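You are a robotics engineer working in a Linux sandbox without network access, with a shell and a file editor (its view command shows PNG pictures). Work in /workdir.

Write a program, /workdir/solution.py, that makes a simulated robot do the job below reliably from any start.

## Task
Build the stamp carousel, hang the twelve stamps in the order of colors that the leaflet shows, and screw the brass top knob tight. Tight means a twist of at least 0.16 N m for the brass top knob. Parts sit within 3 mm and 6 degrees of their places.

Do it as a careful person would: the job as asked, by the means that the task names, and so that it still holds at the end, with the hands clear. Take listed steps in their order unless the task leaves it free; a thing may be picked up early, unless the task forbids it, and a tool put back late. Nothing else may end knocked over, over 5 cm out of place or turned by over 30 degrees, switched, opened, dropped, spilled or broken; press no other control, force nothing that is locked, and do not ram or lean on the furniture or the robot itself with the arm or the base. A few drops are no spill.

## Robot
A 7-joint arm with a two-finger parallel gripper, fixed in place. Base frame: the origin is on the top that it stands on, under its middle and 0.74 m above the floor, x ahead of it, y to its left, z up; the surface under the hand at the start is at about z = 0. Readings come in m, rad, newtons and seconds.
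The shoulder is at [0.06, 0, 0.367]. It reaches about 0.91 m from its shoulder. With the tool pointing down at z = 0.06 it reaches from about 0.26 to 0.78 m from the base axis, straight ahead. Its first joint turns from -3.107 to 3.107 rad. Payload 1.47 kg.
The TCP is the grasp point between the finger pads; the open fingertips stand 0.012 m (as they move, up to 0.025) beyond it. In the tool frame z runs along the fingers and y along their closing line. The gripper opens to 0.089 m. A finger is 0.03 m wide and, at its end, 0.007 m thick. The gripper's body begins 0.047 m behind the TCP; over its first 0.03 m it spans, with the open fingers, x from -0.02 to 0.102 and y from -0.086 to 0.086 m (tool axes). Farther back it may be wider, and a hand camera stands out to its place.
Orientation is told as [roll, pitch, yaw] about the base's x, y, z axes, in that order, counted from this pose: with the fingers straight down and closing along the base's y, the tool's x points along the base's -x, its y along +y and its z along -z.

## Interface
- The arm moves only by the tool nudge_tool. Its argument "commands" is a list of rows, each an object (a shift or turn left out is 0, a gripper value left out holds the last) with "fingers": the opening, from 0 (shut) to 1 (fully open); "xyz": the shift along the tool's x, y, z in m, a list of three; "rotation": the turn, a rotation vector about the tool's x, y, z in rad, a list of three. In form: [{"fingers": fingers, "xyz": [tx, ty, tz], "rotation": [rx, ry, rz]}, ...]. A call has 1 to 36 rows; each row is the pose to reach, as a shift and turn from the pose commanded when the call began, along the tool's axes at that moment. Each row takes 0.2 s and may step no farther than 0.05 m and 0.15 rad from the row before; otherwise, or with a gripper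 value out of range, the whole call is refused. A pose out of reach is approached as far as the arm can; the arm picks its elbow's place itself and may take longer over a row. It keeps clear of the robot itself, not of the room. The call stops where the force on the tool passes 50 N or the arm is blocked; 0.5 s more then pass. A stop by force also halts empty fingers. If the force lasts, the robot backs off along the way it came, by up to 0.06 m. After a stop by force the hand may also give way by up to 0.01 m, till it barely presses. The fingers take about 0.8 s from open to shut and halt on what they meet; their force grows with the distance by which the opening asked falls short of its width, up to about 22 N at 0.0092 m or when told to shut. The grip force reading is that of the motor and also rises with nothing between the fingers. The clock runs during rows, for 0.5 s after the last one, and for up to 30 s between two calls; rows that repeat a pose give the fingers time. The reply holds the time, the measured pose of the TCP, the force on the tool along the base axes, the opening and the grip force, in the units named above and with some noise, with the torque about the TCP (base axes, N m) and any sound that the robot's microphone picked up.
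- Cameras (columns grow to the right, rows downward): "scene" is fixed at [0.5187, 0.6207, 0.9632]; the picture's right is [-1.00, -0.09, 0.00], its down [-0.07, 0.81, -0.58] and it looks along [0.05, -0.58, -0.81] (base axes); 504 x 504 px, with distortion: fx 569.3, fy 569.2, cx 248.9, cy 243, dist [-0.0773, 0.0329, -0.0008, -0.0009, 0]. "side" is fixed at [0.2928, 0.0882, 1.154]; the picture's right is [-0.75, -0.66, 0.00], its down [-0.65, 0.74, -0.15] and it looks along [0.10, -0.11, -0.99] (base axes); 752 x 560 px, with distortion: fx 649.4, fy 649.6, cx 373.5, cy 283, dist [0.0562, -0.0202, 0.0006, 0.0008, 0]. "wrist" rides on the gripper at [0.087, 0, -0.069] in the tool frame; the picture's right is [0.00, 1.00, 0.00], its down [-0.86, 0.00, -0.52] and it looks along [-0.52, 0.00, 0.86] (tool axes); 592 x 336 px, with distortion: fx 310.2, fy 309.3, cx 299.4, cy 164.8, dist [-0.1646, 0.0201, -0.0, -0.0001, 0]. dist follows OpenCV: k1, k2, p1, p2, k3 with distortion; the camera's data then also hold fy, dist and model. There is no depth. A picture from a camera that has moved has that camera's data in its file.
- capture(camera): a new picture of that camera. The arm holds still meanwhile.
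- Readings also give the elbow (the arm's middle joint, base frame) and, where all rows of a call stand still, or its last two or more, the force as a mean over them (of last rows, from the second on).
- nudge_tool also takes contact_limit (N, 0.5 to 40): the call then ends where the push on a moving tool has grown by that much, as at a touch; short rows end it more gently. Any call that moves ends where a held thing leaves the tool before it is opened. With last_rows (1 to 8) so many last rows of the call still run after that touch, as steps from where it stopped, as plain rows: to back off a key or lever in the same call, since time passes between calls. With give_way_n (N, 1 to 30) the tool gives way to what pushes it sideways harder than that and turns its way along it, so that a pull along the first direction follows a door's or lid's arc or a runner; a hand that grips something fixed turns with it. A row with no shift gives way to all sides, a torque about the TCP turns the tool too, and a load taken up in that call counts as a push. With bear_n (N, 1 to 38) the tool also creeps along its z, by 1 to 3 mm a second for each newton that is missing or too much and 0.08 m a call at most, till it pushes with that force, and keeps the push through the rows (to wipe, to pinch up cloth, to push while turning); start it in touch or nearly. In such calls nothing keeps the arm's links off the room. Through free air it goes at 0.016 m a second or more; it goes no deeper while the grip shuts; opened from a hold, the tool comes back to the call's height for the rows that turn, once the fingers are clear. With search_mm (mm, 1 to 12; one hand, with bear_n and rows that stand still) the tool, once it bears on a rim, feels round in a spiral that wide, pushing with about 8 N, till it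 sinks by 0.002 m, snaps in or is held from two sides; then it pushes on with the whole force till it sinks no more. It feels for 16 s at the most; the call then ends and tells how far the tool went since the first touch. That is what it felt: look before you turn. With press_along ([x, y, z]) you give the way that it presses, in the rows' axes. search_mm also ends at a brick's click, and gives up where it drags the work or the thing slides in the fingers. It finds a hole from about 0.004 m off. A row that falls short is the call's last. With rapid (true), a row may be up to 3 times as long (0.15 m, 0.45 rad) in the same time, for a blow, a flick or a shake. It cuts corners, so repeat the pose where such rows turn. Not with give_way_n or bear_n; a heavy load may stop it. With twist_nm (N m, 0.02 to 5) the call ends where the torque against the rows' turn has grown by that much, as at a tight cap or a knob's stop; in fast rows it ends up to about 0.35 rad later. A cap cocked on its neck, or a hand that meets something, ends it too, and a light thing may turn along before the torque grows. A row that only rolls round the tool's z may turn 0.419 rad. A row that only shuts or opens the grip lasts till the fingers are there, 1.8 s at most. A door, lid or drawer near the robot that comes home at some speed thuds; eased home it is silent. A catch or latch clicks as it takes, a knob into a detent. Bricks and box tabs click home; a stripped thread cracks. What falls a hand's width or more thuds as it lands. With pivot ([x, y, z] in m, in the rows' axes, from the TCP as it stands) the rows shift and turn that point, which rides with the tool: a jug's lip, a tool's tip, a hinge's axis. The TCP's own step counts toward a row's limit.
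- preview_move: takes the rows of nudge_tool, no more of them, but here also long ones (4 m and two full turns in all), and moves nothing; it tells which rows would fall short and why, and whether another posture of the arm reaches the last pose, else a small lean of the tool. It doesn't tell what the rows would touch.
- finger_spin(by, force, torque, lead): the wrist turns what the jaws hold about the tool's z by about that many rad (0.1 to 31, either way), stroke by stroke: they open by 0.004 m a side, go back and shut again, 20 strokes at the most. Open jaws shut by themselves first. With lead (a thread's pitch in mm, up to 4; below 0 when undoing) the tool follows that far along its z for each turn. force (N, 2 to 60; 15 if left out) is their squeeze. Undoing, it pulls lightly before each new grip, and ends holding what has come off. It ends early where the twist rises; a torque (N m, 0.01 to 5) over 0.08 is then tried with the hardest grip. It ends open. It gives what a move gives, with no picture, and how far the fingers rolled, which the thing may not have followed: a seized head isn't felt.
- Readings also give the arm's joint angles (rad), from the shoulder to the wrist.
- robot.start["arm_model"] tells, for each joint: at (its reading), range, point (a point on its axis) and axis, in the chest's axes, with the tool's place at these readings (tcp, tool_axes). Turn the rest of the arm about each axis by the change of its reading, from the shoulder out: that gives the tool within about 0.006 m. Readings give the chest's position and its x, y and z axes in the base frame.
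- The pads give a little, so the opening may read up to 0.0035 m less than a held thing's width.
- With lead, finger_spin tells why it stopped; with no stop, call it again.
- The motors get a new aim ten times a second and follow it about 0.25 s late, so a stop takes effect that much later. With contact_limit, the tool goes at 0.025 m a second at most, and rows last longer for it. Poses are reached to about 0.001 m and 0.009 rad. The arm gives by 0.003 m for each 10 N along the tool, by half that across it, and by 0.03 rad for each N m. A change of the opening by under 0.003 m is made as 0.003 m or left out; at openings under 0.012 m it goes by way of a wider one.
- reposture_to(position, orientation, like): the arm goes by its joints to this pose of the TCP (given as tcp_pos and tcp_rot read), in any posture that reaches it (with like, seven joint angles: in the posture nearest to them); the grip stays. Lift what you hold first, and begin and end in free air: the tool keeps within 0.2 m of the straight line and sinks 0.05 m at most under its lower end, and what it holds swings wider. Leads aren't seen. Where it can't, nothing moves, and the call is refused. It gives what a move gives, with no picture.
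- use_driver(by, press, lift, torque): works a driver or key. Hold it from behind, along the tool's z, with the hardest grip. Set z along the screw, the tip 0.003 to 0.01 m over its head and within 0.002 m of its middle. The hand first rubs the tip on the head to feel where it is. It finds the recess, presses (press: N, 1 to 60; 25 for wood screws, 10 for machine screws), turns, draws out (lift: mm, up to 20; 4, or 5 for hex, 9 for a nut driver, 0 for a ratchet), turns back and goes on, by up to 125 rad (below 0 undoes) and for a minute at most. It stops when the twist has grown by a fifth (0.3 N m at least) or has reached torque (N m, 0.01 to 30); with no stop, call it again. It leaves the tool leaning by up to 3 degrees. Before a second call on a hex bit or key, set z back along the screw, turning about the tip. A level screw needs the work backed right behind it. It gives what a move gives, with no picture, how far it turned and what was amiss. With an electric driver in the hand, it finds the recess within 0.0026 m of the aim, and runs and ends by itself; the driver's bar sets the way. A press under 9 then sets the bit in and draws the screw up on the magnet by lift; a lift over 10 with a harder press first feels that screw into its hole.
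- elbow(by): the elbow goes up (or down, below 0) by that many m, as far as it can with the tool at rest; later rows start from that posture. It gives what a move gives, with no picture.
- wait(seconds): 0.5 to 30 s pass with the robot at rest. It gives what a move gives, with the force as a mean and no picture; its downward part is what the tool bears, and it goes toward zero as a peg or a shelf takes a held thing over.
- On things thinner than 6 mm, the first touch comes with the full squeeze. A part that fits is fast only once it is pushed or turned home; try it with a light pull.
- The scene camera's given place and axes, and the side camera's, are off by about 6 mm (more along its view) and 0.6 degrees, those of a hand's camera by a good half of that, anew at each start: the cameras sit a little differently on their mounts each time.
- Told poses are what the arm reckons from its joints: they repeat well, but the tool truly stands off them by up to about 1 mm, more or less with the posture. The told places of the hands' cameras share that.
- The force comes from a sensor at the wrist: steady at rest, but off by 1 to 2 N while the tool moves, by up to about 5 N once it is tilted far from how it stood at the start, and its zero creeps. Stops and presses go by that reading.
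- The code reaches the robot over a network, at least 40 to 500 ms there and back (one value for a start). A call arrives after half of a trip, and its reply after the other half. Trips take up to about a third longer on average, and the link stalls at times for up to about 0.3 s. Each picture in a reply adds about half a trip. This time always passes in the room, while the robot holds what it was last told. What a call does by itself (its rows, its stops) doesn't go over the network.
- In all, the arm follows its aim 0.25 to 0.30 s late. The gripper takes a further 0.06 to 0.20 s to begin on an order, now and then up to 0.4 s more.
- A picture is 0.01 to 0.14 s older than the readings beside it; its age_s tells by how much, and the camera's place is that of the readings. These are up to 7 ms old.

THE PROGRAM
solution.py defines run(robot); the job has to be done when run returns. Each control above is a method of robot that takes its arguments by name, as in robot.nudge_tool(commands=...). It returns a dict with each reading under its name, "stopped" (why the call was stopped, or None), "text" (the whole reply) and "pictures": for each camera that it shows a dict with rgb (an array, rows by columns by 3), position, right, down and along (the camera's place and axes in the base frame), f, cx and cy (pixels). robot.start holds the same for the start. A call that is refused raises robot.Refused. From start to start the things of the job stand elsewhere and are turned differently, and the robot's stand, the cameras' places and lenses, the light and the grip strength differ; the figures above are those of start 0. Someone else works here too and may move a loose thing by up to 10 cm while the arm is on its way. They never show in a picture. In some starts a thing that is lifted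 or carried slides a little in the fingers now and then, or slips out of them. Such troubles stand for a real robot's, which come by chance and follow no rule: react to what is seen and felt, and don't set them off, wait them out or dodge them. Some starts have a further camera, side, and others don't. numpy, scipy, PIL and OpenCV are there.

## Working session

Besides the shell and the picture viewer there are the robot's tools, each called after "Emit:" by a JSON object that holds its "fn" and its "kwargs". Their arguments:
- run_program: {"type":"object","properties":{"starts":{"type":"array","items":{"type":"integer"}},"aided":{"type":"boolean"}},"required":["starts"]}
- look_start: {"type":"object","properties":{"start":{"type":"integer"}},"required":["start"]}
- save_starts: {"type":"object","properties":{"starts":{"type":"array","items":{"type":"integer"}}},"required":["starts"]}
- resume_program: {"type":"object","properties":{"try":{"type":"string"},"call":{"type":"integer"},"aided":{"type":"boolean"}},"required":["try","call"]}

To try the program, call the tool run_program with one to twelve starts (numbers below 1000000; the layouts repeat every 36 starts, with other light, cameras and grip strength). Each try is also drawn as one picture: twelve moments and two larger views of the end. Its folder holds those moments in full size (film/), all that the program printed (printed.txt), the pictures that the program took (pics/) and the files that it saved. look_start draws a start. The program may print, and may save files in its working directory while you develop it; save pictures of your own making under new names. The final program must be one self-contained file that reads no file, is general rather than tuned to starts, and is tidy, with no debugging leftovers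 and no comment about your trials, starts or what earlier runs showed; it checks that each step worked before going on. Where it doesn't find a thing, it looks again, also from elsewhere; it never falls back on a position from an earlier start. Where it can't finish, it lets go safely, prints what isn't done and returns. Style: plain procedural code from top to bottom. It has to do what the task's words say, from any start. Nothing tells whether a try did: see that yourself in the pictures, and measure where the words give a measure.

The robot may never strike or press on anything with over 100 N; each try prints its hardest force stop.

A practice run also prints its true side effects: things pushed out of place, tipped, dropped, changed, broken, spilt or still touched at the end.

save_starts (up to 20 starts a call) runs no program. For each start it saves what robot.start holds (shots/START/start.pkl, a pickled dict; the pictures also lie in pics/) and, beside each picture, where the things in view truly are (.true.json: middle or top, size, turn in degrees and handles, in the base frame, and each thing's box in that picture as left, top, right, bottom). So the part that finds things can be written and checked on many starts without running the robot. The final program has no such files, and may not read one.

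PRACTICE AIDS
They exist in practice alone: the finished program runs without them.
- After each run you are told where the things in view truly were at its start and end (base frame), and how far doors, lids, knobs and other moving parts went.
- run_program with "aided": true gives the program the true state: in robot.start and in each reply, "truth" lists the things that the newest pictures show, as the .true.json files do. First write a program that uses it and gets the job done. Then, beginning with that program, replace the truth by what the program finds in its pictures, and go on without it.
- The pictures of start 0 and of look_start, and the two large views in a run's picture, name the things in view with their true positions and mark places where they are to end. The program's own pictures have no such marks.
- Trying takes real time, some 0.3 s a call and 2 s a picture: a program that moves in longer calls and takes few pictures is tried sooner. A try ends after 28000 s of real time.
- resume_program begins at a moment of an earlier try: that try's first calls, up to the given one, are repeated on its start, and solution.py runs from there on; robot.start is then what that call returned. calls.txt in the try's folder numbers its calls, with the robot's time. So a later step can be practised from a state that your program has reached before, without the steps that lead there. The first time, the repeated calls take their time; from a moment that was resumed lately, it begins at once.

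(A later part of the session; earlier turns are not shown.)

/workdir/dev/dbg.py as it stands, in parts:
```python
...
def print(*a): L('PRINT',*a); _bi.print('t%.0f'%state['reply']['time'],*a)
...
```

```bash
cd /workdir; python3 - <<'E'
import numpy as np
c=np.array([317,322.])
P=np.array([[363,362],[321,383],[275,368],[254,326],[269,280],[312,259],[356,275],[378,318],[346,349],[291,351],[290,295.]])-c
z=P[:,0]+1j*P[:,1]
ang=np.r_[np.arange(8)*np.pi/4,np.arange(3)*np.pi/2]; r=np.r_[[62.1]*8,[40.1]*3]
rel=z*np.exp(-1j*ang); a=np.angle(rel[:8].sum()); b=np.angle(rel[8:].sum())
own=np.r_[[a]*8,[b]*3]
print(np.degrees([a,b]))
print('own rack', np.round(np.abs(rel-r*np.exp(1j*own)),1))
print('large frame', np.round(np.abs(rel-r*np.exp(1j*a)),1))
E
ls runs | tail -5; ls runs/035* | head -30; sed -n 1,60p solution.py
```

```text
[41.07794479 43.26429541]
own rack [1.1 1.  1.4 1.1 1.7 1.3 1.8 1.  0.5 1.5 2.3]
large frame [1.1 1.  1.4 1.1 1.7 1.3 1.8 1.  1.4 1.3 3.3]
035_start151
035_start152
035_start153
035_start154
035_start155
runs/035_start144:
calls.txt
film
film.png
pics
printed.txt
solution.py

runs/035_start145:
calls.txt
film
film.png
pics
printed.txt
solution.py

runs/035_start146:
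calls.txt
film
film.png
pics
printed.txt
solution.py

runs/035_start147:
calls.txt
film
film.png
pics
printed.txt
import cv2
import numpy as np
from scipy.optimize import linear_sum_assignment
from scipy.spatial.transform import Rotation

# ---------------------------------------------------------------- the parts

# Round parts as stacks of convex slices; a slice is a list of (radius, height) rings in mm.
SLICES = {
    'stand': [[(69.8, 0), (70, 7), (5, 22)], [(4, 23), (4, 227), (2.9, 229)]],
    'long sleeve': [[(10, 0), (10, 49.6)], [(10, 49.6)], [(5.7, 49.6)]],
    'short sleeve': [[(10, 0), (10, 25.6)], [(10, 25.6)], [(5.7, 25.6)]],
    'large rack': [[(13.9, 3.3), (13.9, 19.8)], [(13.9, 19.8)], [(4.1, 19.8)]],
    'small rack': [[(13.9, 3.3), (13.9, 19.8)], [(13.9, 19.8)], [(4.1, 19.8)]],
    'dish': [[(35.7, 12.5)], [(31.3, 2.5)], [(9, 3.5), (9, 27)], [(9, 27)], [(4.1, 27)]],
    'knob': [[(13.8, 0), (14, 18), (8.8, 21.4), (1, 23.4)], [(14, 18)], [(13.8, 0)], [(4.6, 0)]],
    'stamp': [[(14, 0), (15.2, 3.3), (15.1, 11.8)], [(4.7, 13.5), (4.7, 35)],
              [(10.6, 35.6), (11.7, 40.5), (11.7, 48), (9.7, 53), (6, 55.3)]],
}
SLICES.update(foot=SLICES['stamp'][:1], head=SLICES['stamp'][2:])
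# Racks: number of slots, radius of the disc, of a slot's bottom and of a hung stamp.
RACKS = {'large rack': (8, 0.0802, 0.0569, 0.0621), 'small rack': (4, 0.0582, 0.0349, 0.0401)}
DISC, HALF_SLOT, MOUTH = 0.003, 0.0057, 0.0087
HEAD_UNDERSIDE, ROD_TOP, TRAY_FLOOR = 0.0356, 0.229, 0.004
UP = np.array([0.0, 0.0, 1.0])


def turn(vector):
    return Rotation.from_rotvec(vector).as_matrix()


def heading(angle):
    return np.array([np.cos(angle), np.sin(angle), 0.0])


def wrap(angle, period=2 * np.pi):
    return (angle + period / 2) % period - period / 2


def make_thing(kind, position, yaw=0.0):
    return {'kind': kind, 'p': np.array(position, float), 'R': turn(UP * yaw)}


def yaw_of(thing):
    return np.arctan2(thing['R'][1, 0], thing['R'][0, 0])


def ring_points(rings):
    angles = np.linspace(0, 2 * np.pi, 48, endpoint=False)
    return np.vstack([np.c_[r * np.cos(angles), r * np.sin(angles), np.full(48, z)] for r, z in rings]) / 1000


def disc_outline(kind):
    """Counter-clockwise corners of a rack's slotted disc."""
    slots, radius, bottom, _ = RACKS[kind]
    mouth = np.arcsin(MOUTH / radius)
    throat = radius - 0.005
    wall = [(throat, -HALF_SLOT, 0), (bottom, -HALF_SLOT, 0), (bottom, HALF_SLOT, 0), (throat, HALF_SLOT, 0)]
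    rim = [radius * heading(a) for a in np.linspace(mouth, 2 * np.pi / slots - mouth, 5)]
    sector = np.array(wall + rim)
```

View /workdir/start0/pics/000_scene.png

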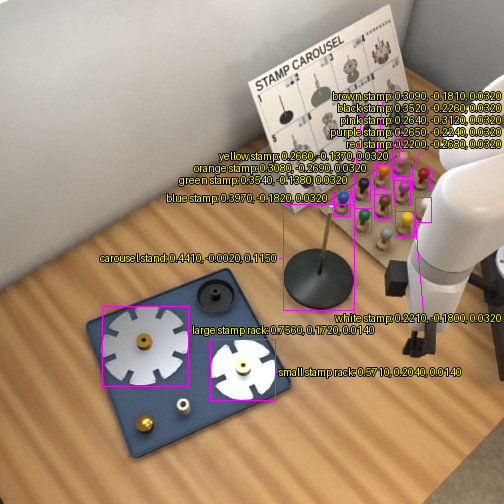

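```bash
cd /workdir; for s in $(seq 144 155); do echo -n "$s: "; wc -l < runs/035_start$s/calls.txt | tr '\n' ' '; tail -1 runs/035_start$s/calls.txt | cut -c1-80; cat runs/035_start$s/printed.txt | tr '\n' '|' | cut -c1-300; echo; done; grep -n "def misalignment" -A14 solution.py; grep -n "def serve_slot" -B2 -A60 solution.py
```

```text
144: 383 383 988.0 s capture
Done.|

145: 380 380 948.8 s capture
Done.|

146: 391 391 966.8 s capture
Done.|

147: 383 383 942.4 s capture
Done.|

148: 438 438 1169.8 s capture
Trying again: the large rack slipped out of the fingers.|Trying again: the dish slipped out of the fingers.|Done.|

149: 381 381 971.3 s capture
Done.|

150: 388 388 974.5 s capture
Done.|

151: 402 402 1167.0 s capture
Done.|

152: 399 399 1020.7 s capture
Trying again: the dish slipped out of the fingers.|Done.|

153: 376 376 987.0 s capture
Done.|

154: 484 484 1133.9 s capture
Done.|

155: 409 409 1039.8 s capture
Trying again: the stamp for slot 4 of the large rack slipped out of the fingers.|Done.|

1777:def misalignment(rack):
1778-    """How far a rack is turned from where the leaflet shows it over the large rack."""
1779-    return wrap(yaw_of(rack) - yaw_of(part('large rack')))
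1780-
1781-
1782-def end_angle(stamp, side):
1783-    """Where to leave a slot: so that the next one comes to the working side, or at last as the leaflet shows it."""
1784-    rack, pitch = stamp['rack'], pitch_of(stamp['rack']['kind'])
1785-    aligned = slot_angle(stamp) - misalignment(rack)
1786-    if all(other is stamp for other in waiting_stamps(rack)):
1787-        if abs(misalignment(rack)) < 0.3 or abs(wrap(aligned - side + pitch / 2)) < pitch / 2 + 0.25:
1788-            return aligned
1789-    return side - pitch
1790-
1791-
1797-
1798-
1799:def serve_slot(robot, rack):
1800-    """Hangs the stamp of the slot at hand, or takes hold of it if it hangs there, and turns the rack on by it."""
1801-    side = working_side(rack)
1802-    stamp = stamp_at_hand(waiting_stamps(rack), side) or stamp_at_hand(stamps_of(rack), side)
1803-    if stamp is None:
1804-        raise RuntimeError(f"no slot of the {rack['name']} can be reached")
1805-    has_hung = 'checked' in stamp
1806-    if stamp['where'] == 'rack' or (stamp['where'] == 'lost' and (has_hung or is_by_the_rod(stamp, 0.11))):
1807-        if holding() is not None:
1808-            put_down(robot)
1809-        inspect_slot(robot, stamp, side)
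1810-    if stamp['where'] == 'rack':
1811-        take_hung_stamp(robot, stamp)
1812-    else:
1813-        insert_stamp(robot, stamp, side)
1814-    seat_stamp(robot, stamp, end_angle(stamp, side))
1815-    inspect_slot(robot, stamp, side)
1816-
1817-
1818-def number_slots(robot, rack):
1819-    """Counts an empty rack's slots so that, filled in turn, it ends lined up with the large rack."""
1820-    count, pitch, side = RACKS[rack['kind']][0], pitch_of(rack['kind']), working_side(rack)
1821-    see_rack(robot, rack, side)
1822-    last = np.argmin(np.abs(wrap(yaw_of(part('large rack')) + np.arange(count) * pitch - side + pitch / 2)))
1823-    first = stamp_at_hand(stamps_of(rack), side)
1824-    if first is not None:
1825-        rack['R'] = turn(UP * (slot_angle(first) - (last + 1) * pitch))
1826-
1827-
1828-def fill_rack(robot, rack):
1829-    """Hangs a rack's stamps one after the other from the same side, turning the rack on by a slot each time."""
1830-    persist(number_slots, robot, rack)
1831-    for round_number in range(4 * RACKS[rack['kind']][0]):
1832-        persist(serve_slot, robot, rack)
1833-        if not waiting_stamps(rack) and abs(misalignment(rack)) < 0.035 + 0.002 * round_number:
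1834-            persist(check_stamps, robot, rack)
1835-            if not waiting_stamps(rack):
1836-                return
1837-    raise RuntimeError(f"the stamps don't hang on the {rack['name']} as they should")
1838-
1839-
1840-# ---------------------------------------------------------------- the knob
1841-
1842-TIGHT_KNOB = 0.2163
1843-
1844-
1845-def see_knob(robot, knob):
1846-    """Notes how high the knob sits on the rod, or that it isn't there."""
1847-    views = look_twice(robot, state['stand']['p'] + 0.21 * UP, slant=0.9, distance=0.22)
1848-    trials = [make_thing('knob', state['stand']['p'] * (1, 1, 0) + height * UP)
1849-              for height in np.linspace(TIGHT_KNOB, knob['seat'], 4)]
1850-    fit(views, trials, np.array([0.003, 0.003, 0.003, 0, 0, 0]))
1851-    found = max(trials, key=lambda trial: trial['match'])
1852-    knob.update(p=found['p'], R=found['R'], where='stand' if is_seen(found) else 'lost')
1853-
1854-
1855-def screw_on(robot, knob):
1856-    """Sets the knob on the rod and turns it down till it is tight."""
1857-    if knob['where'] == 'lost' and is_by_the_rod(knob, 0.02):
1858-        see_knob(robot, knob)
1859-    if knob['where'] == 'stand':
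```

```bash
cd /workdir; sed -n 1640,1790p solution.py
```

```text
    return carrying_pose(held, hanging_place(rack, angle) + out * heading(angle) + up * UP, angle + np.pi)


def hanging_side(rack, angles, sweep):
    """The best of the angles round the rod to work at and then swing clockwise by the sweep; None if none will do."""
    stamp = make_thing('stamp', np.zeros(3))
    held = in_tool(stamp, *grasp_pose(stamp, 0, GRIPS['stamp'][3]))
    plans = [{'cost': abs(wrap(angle + np.pi - azimuth(rack['p']) + 0.9)), 'angle': angle, 'opening': 0.035,
              'poses': [hanging_pose(held, rack, angle, 0.037)]
              + [hanging_pose(held, rack, angle - swing) for swing in np.linspace(0, sweep, 3)]}
             for angle in angles]
    plan = best_plan(plans, obstacles(but=things_at('stand', 'rack') + [state['stand']]))
    return None if plan is None else plan['angle']


def stamps_of(rack):
    return [thing for thing in state['things'] if thing.get('rack') is rack]


def see_turn(view, rack):
    """Notes how a rack is turned, by its slots and its stamps' colours; tells whether the view shows it on the rod."""
    count, pitch = RACKS[rack['kind']][0], pitch_of(rack['kind'])
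    hung = [stamp for stamp in stamps_of(rack) if stamp['where'] == 'rack']
    others = [thing for thing in in_sight() if not any(thing is own for own in hung + [rack])] + carried()
    found = settle([view], together(rack, hung), others, 0.006)
    if found['match'] < 0.45 or np.linalg.norm(found['p'] - rack['p']) > 0.003:
        return False
    likeness = np.zeros(count)
    for k in range(count):
        colour = head_colour([view], make_thing('stamp', hanging_place(rack, yaw_of(found) + k * pitch)), others)
        for stamp in hung if colour is not None else ():
            likeness[k - stamp['slot']] += max(0.35 - colour_gaps([colour], [stamp['colour']])[0, 0], -0.25)
    slots_on = np.argmax(likeness) if likeness[0] < -0.1 and likeness.max() > 0.15 else 0
    rack['R'] = turn(UP * (yaw_of(found) + slots_on * pitch))
    arrange()
    return True


def see_rack(robot, rack, angle):
    """Looks down on a rack from one side, notes how the racks are turned, and gives the picture."""
    for attempt in range(3):
        view = look_at(robot, rack['p'] + 0.03 * heading(angle), angle + np.pi + 0.4 * attempt, 0.7, 0.28)
        if view is not None and see_turn(view, rack):
            if rack['kind'] == 'small rack':
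                see_turn(view, part('large rack'))
            return view
        measure_rod(robot)
    raise RuntimeError(f"the {rack['name']} can't be made out on the rod")


def inspect_slot(robot, stamp, side):
    """Looks whether a stamp hangs straight in its slot, clear of the studs at the mouth; notes where it is."""
    rack, others = stamp['rack'], [thing for thing in in_sight() if thing is not stamp]
    for aside in (0, 0.6):
        view = see_rack(robot, rack, side + wrap(slot_angle(stamp) - side) / 2 - aside)
        place, outward = hanging_place(rack, slot_angle(stamp)), heading(slot_angle(stamp))
        heads = [settle([view], make_thing('head', place + out * outward), [t for t in others if t is not rack], 0.005)
                 for out in (0, 0.011)]
        head = max(heads, key=lambda head: head['match'])
        foot = settle([view], dict(head, kind='foot'), others + [head], 0.006)
        askew = is_seen(foot) and (foot['p'] - head['p']) @ outward > 0.0007
        if is_seen(head):
            in_place = np.linalg.norm(head['p'] - place) < 0.004
            stamp.update(p=head['p'], R=head['R'], where='rack', checked=in_place and not askew)
            return
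    stamp.update(where='lost', checked=False)


def check_stamps(robot, top_rack):
    """Looks at the racks from all round; a hung stamp whose slot is seen without it counts as lost."""
    views = [see_rack(robot, top_rack, azimuth(top_rack['p']) + np.pi + roll) for roll in (-0.9, -2.8, -4.7)]
    for stamp in things_at('rack'):
        others = [thing for thing in in_sight() if thing is not stamp]
        heads = [settle([view], make_thing('head', stamp['p']), others) for view in views]
        if (any(head['shown'] > 0.5 for head in heads)
                and not any(is_seen(head) and gap_across(head, stamp) < 0.004 for head in heads)):
            stamp.update(where='lost', checked=False)


def insert_stamp(robot, stamp, side):
    """Fetches a stamp and slides its neck into its slot from outside."""
    rack = stamp['rack']
    fetch(robot, stamp)
    see_rack(robot, rack, side + wrap(slot_angle(stamp) - side) / 2)
    if stamp_at_hand([stamp], side) is None:
        raise RuntimeError(f"the {rack['name']} has been turned")
    outside, inside = [hanging_pose(stamp, rack, slot_angle(stamp), out, 0.01) for out in (0.037, 0)]
    travel(robot, *outside)
    line(robot, *inside, step=0.004, contact_limit=3)
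    if np.linalg.norm(state['p'] - inside[0]) > 0.006:
        line(robot, *outside, step=0.005)
        put_down(robot)
        raise RuntimeError(f"the {stamp['name']} didn't go into its slot")


def take_hung_stamp(robot, stamp):
    p, R = grasp_pose(stamp, slot_angle(stamp) + np.pi, GRIPS['stamp'][3])
    travel(robot, p - 0.05 * R[:, 2], R, GRIPS['stamp'][1])
    if not grip(robot, stamp, p, R):
        raise RuntimeError(f"the {stamp['name']} can't be gripped in its slot")


def angle_round_rod(place):
    return np.arctan2(*(place - state['stand']['p'])[1::-1])


def seat_stamp(robot, stamp, end):
    """Turns the rack by the held stamp, whose neck is in its slot, to an end angle, and lets the stamp down."""
    rack, start = stamp['rack'], slot_angle(stamp)
    play = np.sign(wrap(end - start)) * NECK_PLAY / RACKS[rack['kind']][3]
    try:
        follow(robot, straight((state['p'], state['R']), hanging_pose(stamp, rack, start, 0, 0.008), 0.004)
               + spaced(lambda s: hanging_pose(stamp, rack, start + s * (wrap(end - start) + play), 0, 0.008), 0.005),
               contact_limit=8)
        line(robot, *hanging_pose(stamp, rack, angle_round_rod(in_world(stamp)['p']) - play, 0, -0.003),
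             step=0.003, contact_limit=2.5)
        release(robot, 'rack')
    finally:
        place = (stamp if holding() is None else in_world(stamp))['p']
        rack['R'] = turn(UP * (angle_round_rod(place) - stamp['slot'] * pitch_of(rack['kind'])))
        stamp['checked'] = False
        arrange()


def stamp_at_hand(stamps, side):
    """Of these stamps, the one whose slot is nearest to a side and has room for the hand; None if there is none."""
    for stamp in sorted(stamps, key=lambda stamp: abs(wrap(slot_angle(stamp) - side))):
        angle = slot_angle(stamp)
        if abs(wrap(angle - side)) < 1.3 and hanging_side(stamp['rack'], [angle], 0) is not None:
            return stamp
    return None


def waiting_stamps(rack):
    return [stamp for stamp in stamps_of(rack) if not stamp.get('checked')]


def misalignment(rack):
    """How far a rack is turned from where the leaflet shows it over the large rack."""
    return wrap(yaw_of(rack) - yaw_of(part('large rack')))


def end_angle(stamp, side):
    """Where to leave a slot: so that the next one comes to the working side, or at last as the leaflet shows it."""
    rack, pitch = stamp['rack'], pitch_of(stamp['rack']['kind'])
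    aligned = slot_angle(stamp) - misalignment(rack)
    if all(other is stamp for other in waiting_stamps(rack)):
        if abs(misalignment(rack)) < 0.3 or abs(wrap(aligned - side + pitch / 2)) < pitch / 2 + 0.25:
            return aligned
    return side - pitch
```

```bash
cd /workdir; python3 - <<'E'
import re,collections
for s in (153,154):
    L=open(f'runs/035_start{s}/calls.txt').read().splitlines()
    print(s, collections.Counter(l.split()[3] for l in L))
    # compact sequence
    seq=''.join({'capture':'c','nudge_tool':'n','reposture_to':'R','preview_move':'p','finger_spin':'S','wait':'w'}.get(l.split()[3],'?') for l in L)
    print(seq)
E
ls runs/035_start154/pics | wc -l; ls runs/035_start154/pics | head -5
```

```text
153 Counter({'nudge_tool': 273, 'capture': 86, 'elbow': 5, 'reposture_to': 5, 'wait': 4, 'finger_spin': 3})
nn?Rnncncncncncncn?Rncncncncncn?Rncnnnncnnnnwnnnnncncncnnnncnnnnwnnnnncncncncnnnncnnnnnnncncnnnncnnnnnnncncnnnncnnnnnnncncnnnncnnnnnnncncnnnncnnnnnnncncnnnncnnnnnnncncnnnncnnnnnnncncnnnncnnnnnnncncncncncnnnnnn?Rncnnnnwnnnwnnnnncncncnnnncnnnnnnncncncncnnnncnnnnnnncncnnnncnnnnnnncncnnnncnnnnnnncncnnnncnnnnnnncncncncncnnnncnnnnnnnncncncnnnncnnnnnn?RncncncnnnncnnnSSSnncncncncnc
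154 Counter({'nudge_tool': 341, 'capture': 124, 'wait': 6, 'elbow': 5, 'reposture_to': 5, 'finger_spin': 3})
nncncncncncncn?Rncncncncncncncncncncncncncncncncncncncncncncncncncncncncncncncncncncncn?Rncnnnncnnnnnnwnnnnncncncnnnncnnnnwnnnnncncncncnnnncnnnnnnncncnnnncnnnnnnncncnnnncnnnnnnncncnnnncnnnnnnncncnnnncnnnnnnncncnnnncnnnnnnncncnnnncnnnnnnncncnnnncnnnnnnncncncncncnnnn?Rncnnnnwnnnwnnnwnnnnncncncnnnncnnnnnncncncncnnnn?Rncnnnnnnncncnnnncnnnnnnncncnnnn?RncnnnnnnncncnnnncnnnnnnncncnnnnnnnncncnnnnnnnncncnnnnnnnncncnnnnnnnncncncncncnnnncnnnnwnnnnncncncnnnncnnnnnncncncnnnncnnnSSSnncncncncnc
254
000_scene.json
000_scene.png
000_side.json
000_side.png
000_wrist.json
```

View /workdir/runs/035_start154/film.png

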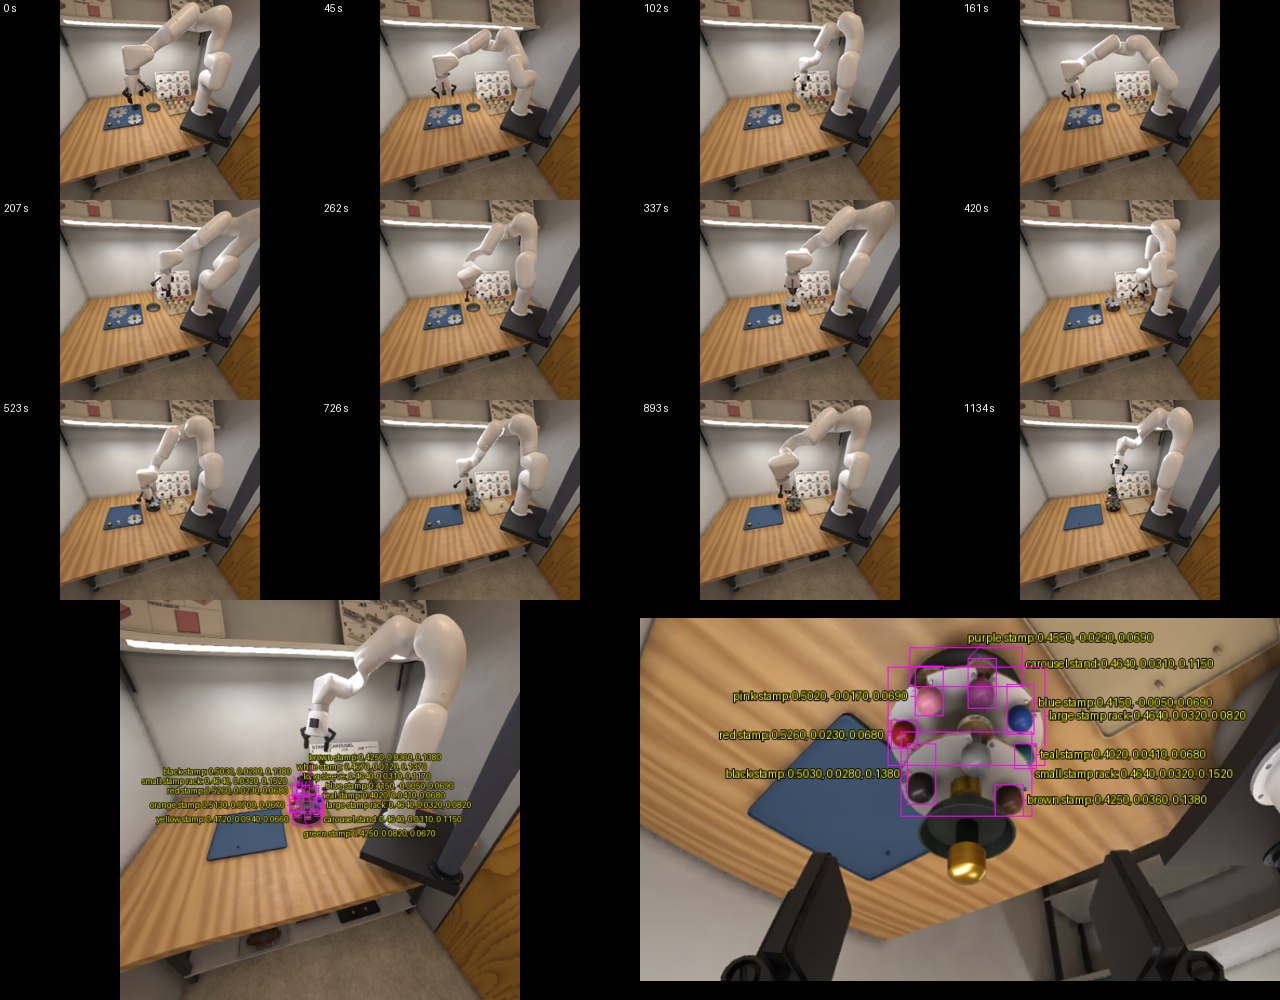

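```bash
cd /workdir; grep -n "^def survey" -B75 -A45 solution.py | cut -d- -f2- | sed -n 1,135p; python3 - <<'E'
import glob,cv2,numpy as np
f=sorted(glob.glob('runs/035_start154/pics/*wrist.png'))[:42]
ims=[cv2.putText(cv2.resize(cv2.imread(x),(296,168),interpolation=cv2.INTER_AREA),x.split('/')[-1][:3],(3,14),0,0.5,(0,255,255),1) for x in f]
cv2.imwrite('view/a.png',np.vstack([np.hstack(ims[i:i+6]) for i in range(0,42,6)]))
E
```

```text
        if attempt > 0 or views is None:
            views = look_twice(robot, stand['p'] + 0.17 * UP, distance=0.23)
        found = settle(views, carousel(), carried(), 0.008)
        if found['match'] > 0.45:
            stand['p'] = found['p']
            arrange()
            fit(views, [stand], FLAT, things_at('stand', 'rack') + carried(), reaches=(3, 2, 1.5, 1.5))
            arrange()
            return views
    raise RuntimeError("the stand can't be found")


def has_stayed(robot):
    """Whether the stand is seen where it is believed to be, from one side or else from another."""
    stand, views = state['stand'], []
    for roll in (-1.4, -0.6):
        view = look_at(robot, stand['p'] + 0.11 * UP, azimuth(stand['p']) + roll, 1.0, 0.27, views)
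        if view is not None:
            views.append(view)
            found = settle([view], carousel(), carried(), 0.003)
            if found['match'] > 0.4 and np.linalg.norm(found['p'] - stand['p']) < 0.003:
                return True
    return False


def likely_stands(views, place, span):
    """Places within the arm's working range where the views seem to show the stand, best first."""
    found = candidates(views, make_thing('stand', place), span, 0.008, 8)
    return [stand for stand in found if 0.22 < radius_of(stand['p']) < 0.68] or found


def look_round(robot):
    """Finds the stand and the leaflet, and gives four pictures, all round, from over the stand."""
    pictures = robot.start['pictures']
    views = [fixed_view(pictures[name]) for name in pictures if name != 'wrist']
    views.append(hand_view(pictures['wrist'], state['told'], state['mount'], state['reply']['gripper_width']))
    line(robot, [*state['p'][:2], HIGHEST_HAND])
    place = likely_stands(views, [0.35, 0, 0], 0.55)[0]['p']
    for attempt in range(4):
        views = []
        for roll in np.radians([-45, -135, -225, -315])[::(-1) ** attempt]:
            travel(robot, place + HIGHEST_HAND * UP, posture(azimuth(place) + roll, 0.17 + 0.05 * attempt),
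                   FULL_OPENING)
            views.append(look(robot))
        stand = likely_stands(views[1:], place, 0.4)[0]
        calibrate(views[1:], [stand])
        if is_seen(stand):
            place = stand['p']
            state['leaflet'] = find_leaflet(views, place)
            if state['leaflet'] is not None:
                state['stand'] = dict(stand, where='table')
                return views
        state['mount'].update(state['told'])
    raise RuntimeError("the stand and the leaflet can't be found")


STOCK = {'large rack': 1, 'small rack': 1, 'dish': 1, 'stamp': 12, 'long sleeve': 2, 'knob': 1, 'short sleeve': 1}


def take_stock(views, kinds):
    """Notes all loose parts of these kinds that the views show."""
    state['things'] = []
    for kind in kinds:
        found = discover(views, kind, state['stand']['p'], 0.55, STOCK[kind], in_sight())
        state['things'] += [dict(thing, name=kind, where='table') for thing in found if is_on_the_table(thing['p'])]


def is_on_the_table(place, overhang=0.15):
    """Whether a place lies between the leaflet and the robot, give or take an overhang, and not in the robot's foot."""
    leaflet = state['leaflet']
    x, y, _ = (place - leaflet['p']) @ leaflet['R']
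    front = (ARM_AXIS - leaflet['p']) @ leaflet['R'][:, 1]
    return front - overhang < y < (0 if abs(x) < 0.2 else 0.17) and radius_of(place) > 0.11


1181:def survey(robot):
    """Finds all parts, and where the hand camera truly sits."""
    wide = look_round(robot)
    take_stock(wide, ('large rack', 'small rack', 'dish', 'stamp'))
    groups = [[thing['p'] for thing in state['things'] if (thing['kind'] == 'stamp') == stamps]
              for stamps in (False, True)]
    near = []
    for group, rolls in zip(groups, ((-5.5, -1.1), (-1.5, -2.8))):
        if group:
            near += look_twice(robot, np.mean(group, 0), rolls)
    rod = measure_rod(robot)
    calibrate(wide + near + rod, [state['stand']] + [thing for thing in state['things'] if thing['kind'] != 'dish'])
    state['mount']['slack'] = 6
    fit(rod, [state['stand']], FLAT)
    fit(wide + near + rod, [state['leaflet']], FLAT_TURNING)
    take_stock(wide + near, STOCK)
    for thing in state['things']:
        if thing['kind'] == 'stamp':
            thing['colour'] = head_colour(near + rod, thing)
    state['things'] = [thing for thing in state['things'] if thing.get('colour', 0) is not None]
    for kind, count in STOCK.items():
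        for _ in range(count - sum(thing['kind'] == kind for thing in state['things'])):
            state['things'].append(dict(make_thing(kind, state['stand']['p']), name=kind, where='lost'))
            hunt(robot, state['things'][-1])
    state['homes'] = [dict(thing) for thing in state['things']]


def read_leaflet(robot):
    """Gives each stamp the rack and the slot that the leaflet's drawing from above shows for its colour."""
    leaflet = state['leaflet']
    stamps = [thing for thing in state['things'] if thing['kind'] == 'stamp']
    heads = np.array([stamp['colour'] for stamp in stamps])
    for aside, distance in ((-0.9, 0.25), (-0.5, 0.3), (-1.2, 0.28)):
        view = look_at(robot, on_sheet(leaflet, *np.array(PLAN_PLACE)),
                       yaw_of(leaflet) + np.pi / 2 + aside, 0.62, distance)
        picture = None if view is None else plan_picture(view, leaflet)
        if picture is not None:
            dots = plan_colours(picture)
            gaps = colour_gaps(dots - dots.mean(0), heads - heads.mean(0))
            places, order = linear_sum_assignment(gaps ** 2)
            if gaps[places, order].max() < 0.45:
                for place, k in zip(places, order):
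                    rack = part('large rack' if place < 8 else 'small rack')
                    stamps[k].update(rack=rack, slot=place % 8,
                                     name=f"stamp for slot {place % 8 + 1} of the {rack['name']}")
                return
```

View /workdir/view/a.png

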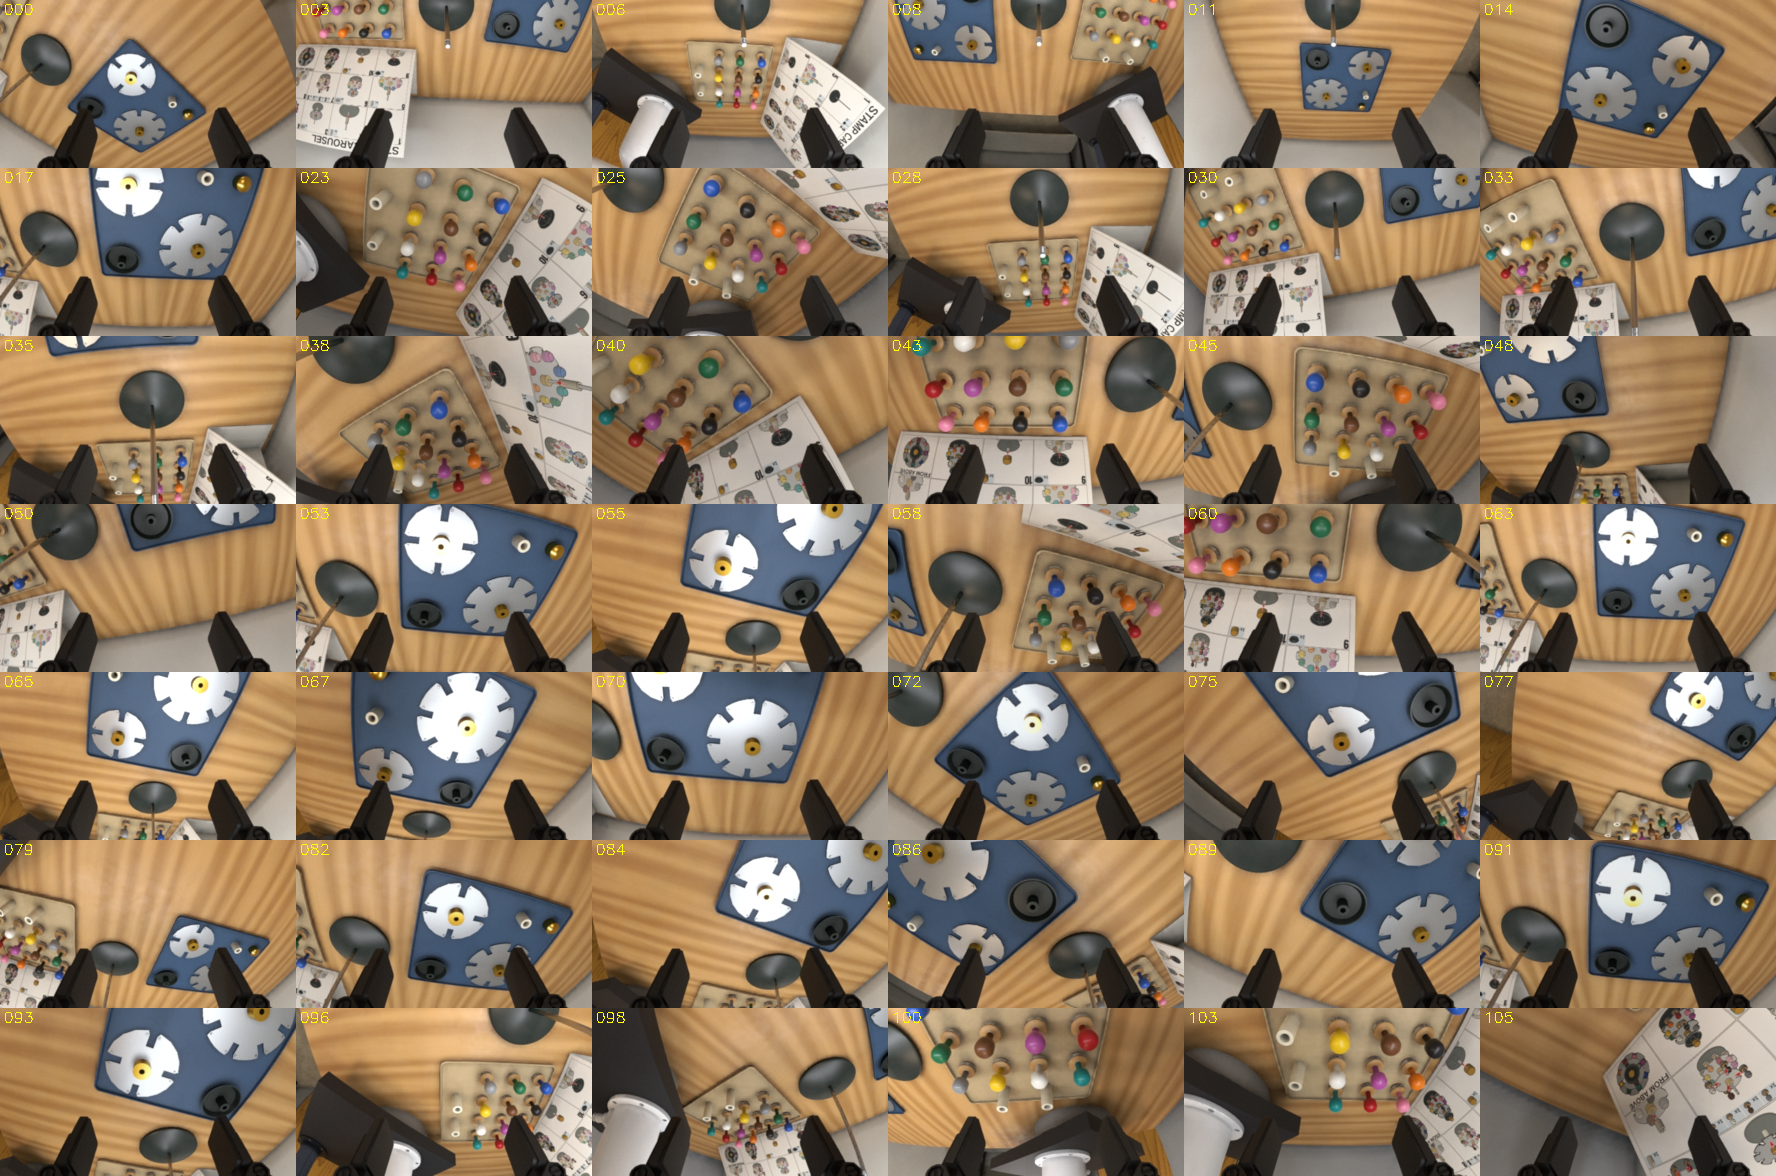

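```bash
cd /workdir; for s in $(seq 144 155); do cmp solution.py runs/035_start$s/solution.py || echo differs $s; done; python3 -c "import ast;ast.parse(open('solution.py').read());print('parses')"; grep -nE "open\(|truth|pickle|imread|imwrite|np\.load|np\.save" solution.py; tail -12 solution.py
```

```text
parses
        add(robot, 'short sleeve', 0.162)
        add(robot, 'dish', 0.188)
        add(robot, 'knob', 0.2235)
        persist(check_stamps, robot, part('small rack'))
        if things_at('lost'):
            raise RuntimeError('a stamp has left its slot')
        print('Done.')
    except Exception as trouble:
        missing = sorted({thing['kind'] for thing in things_at('table', 'lost', 'hand')})
        print(f"Not done: {trouble}. Not in place: {', '.join(missing) or 'no part that was found'}. "
              f"The knob {'is' if state['tight'] else 'is not'} tight.")
        let_go(robot)
```

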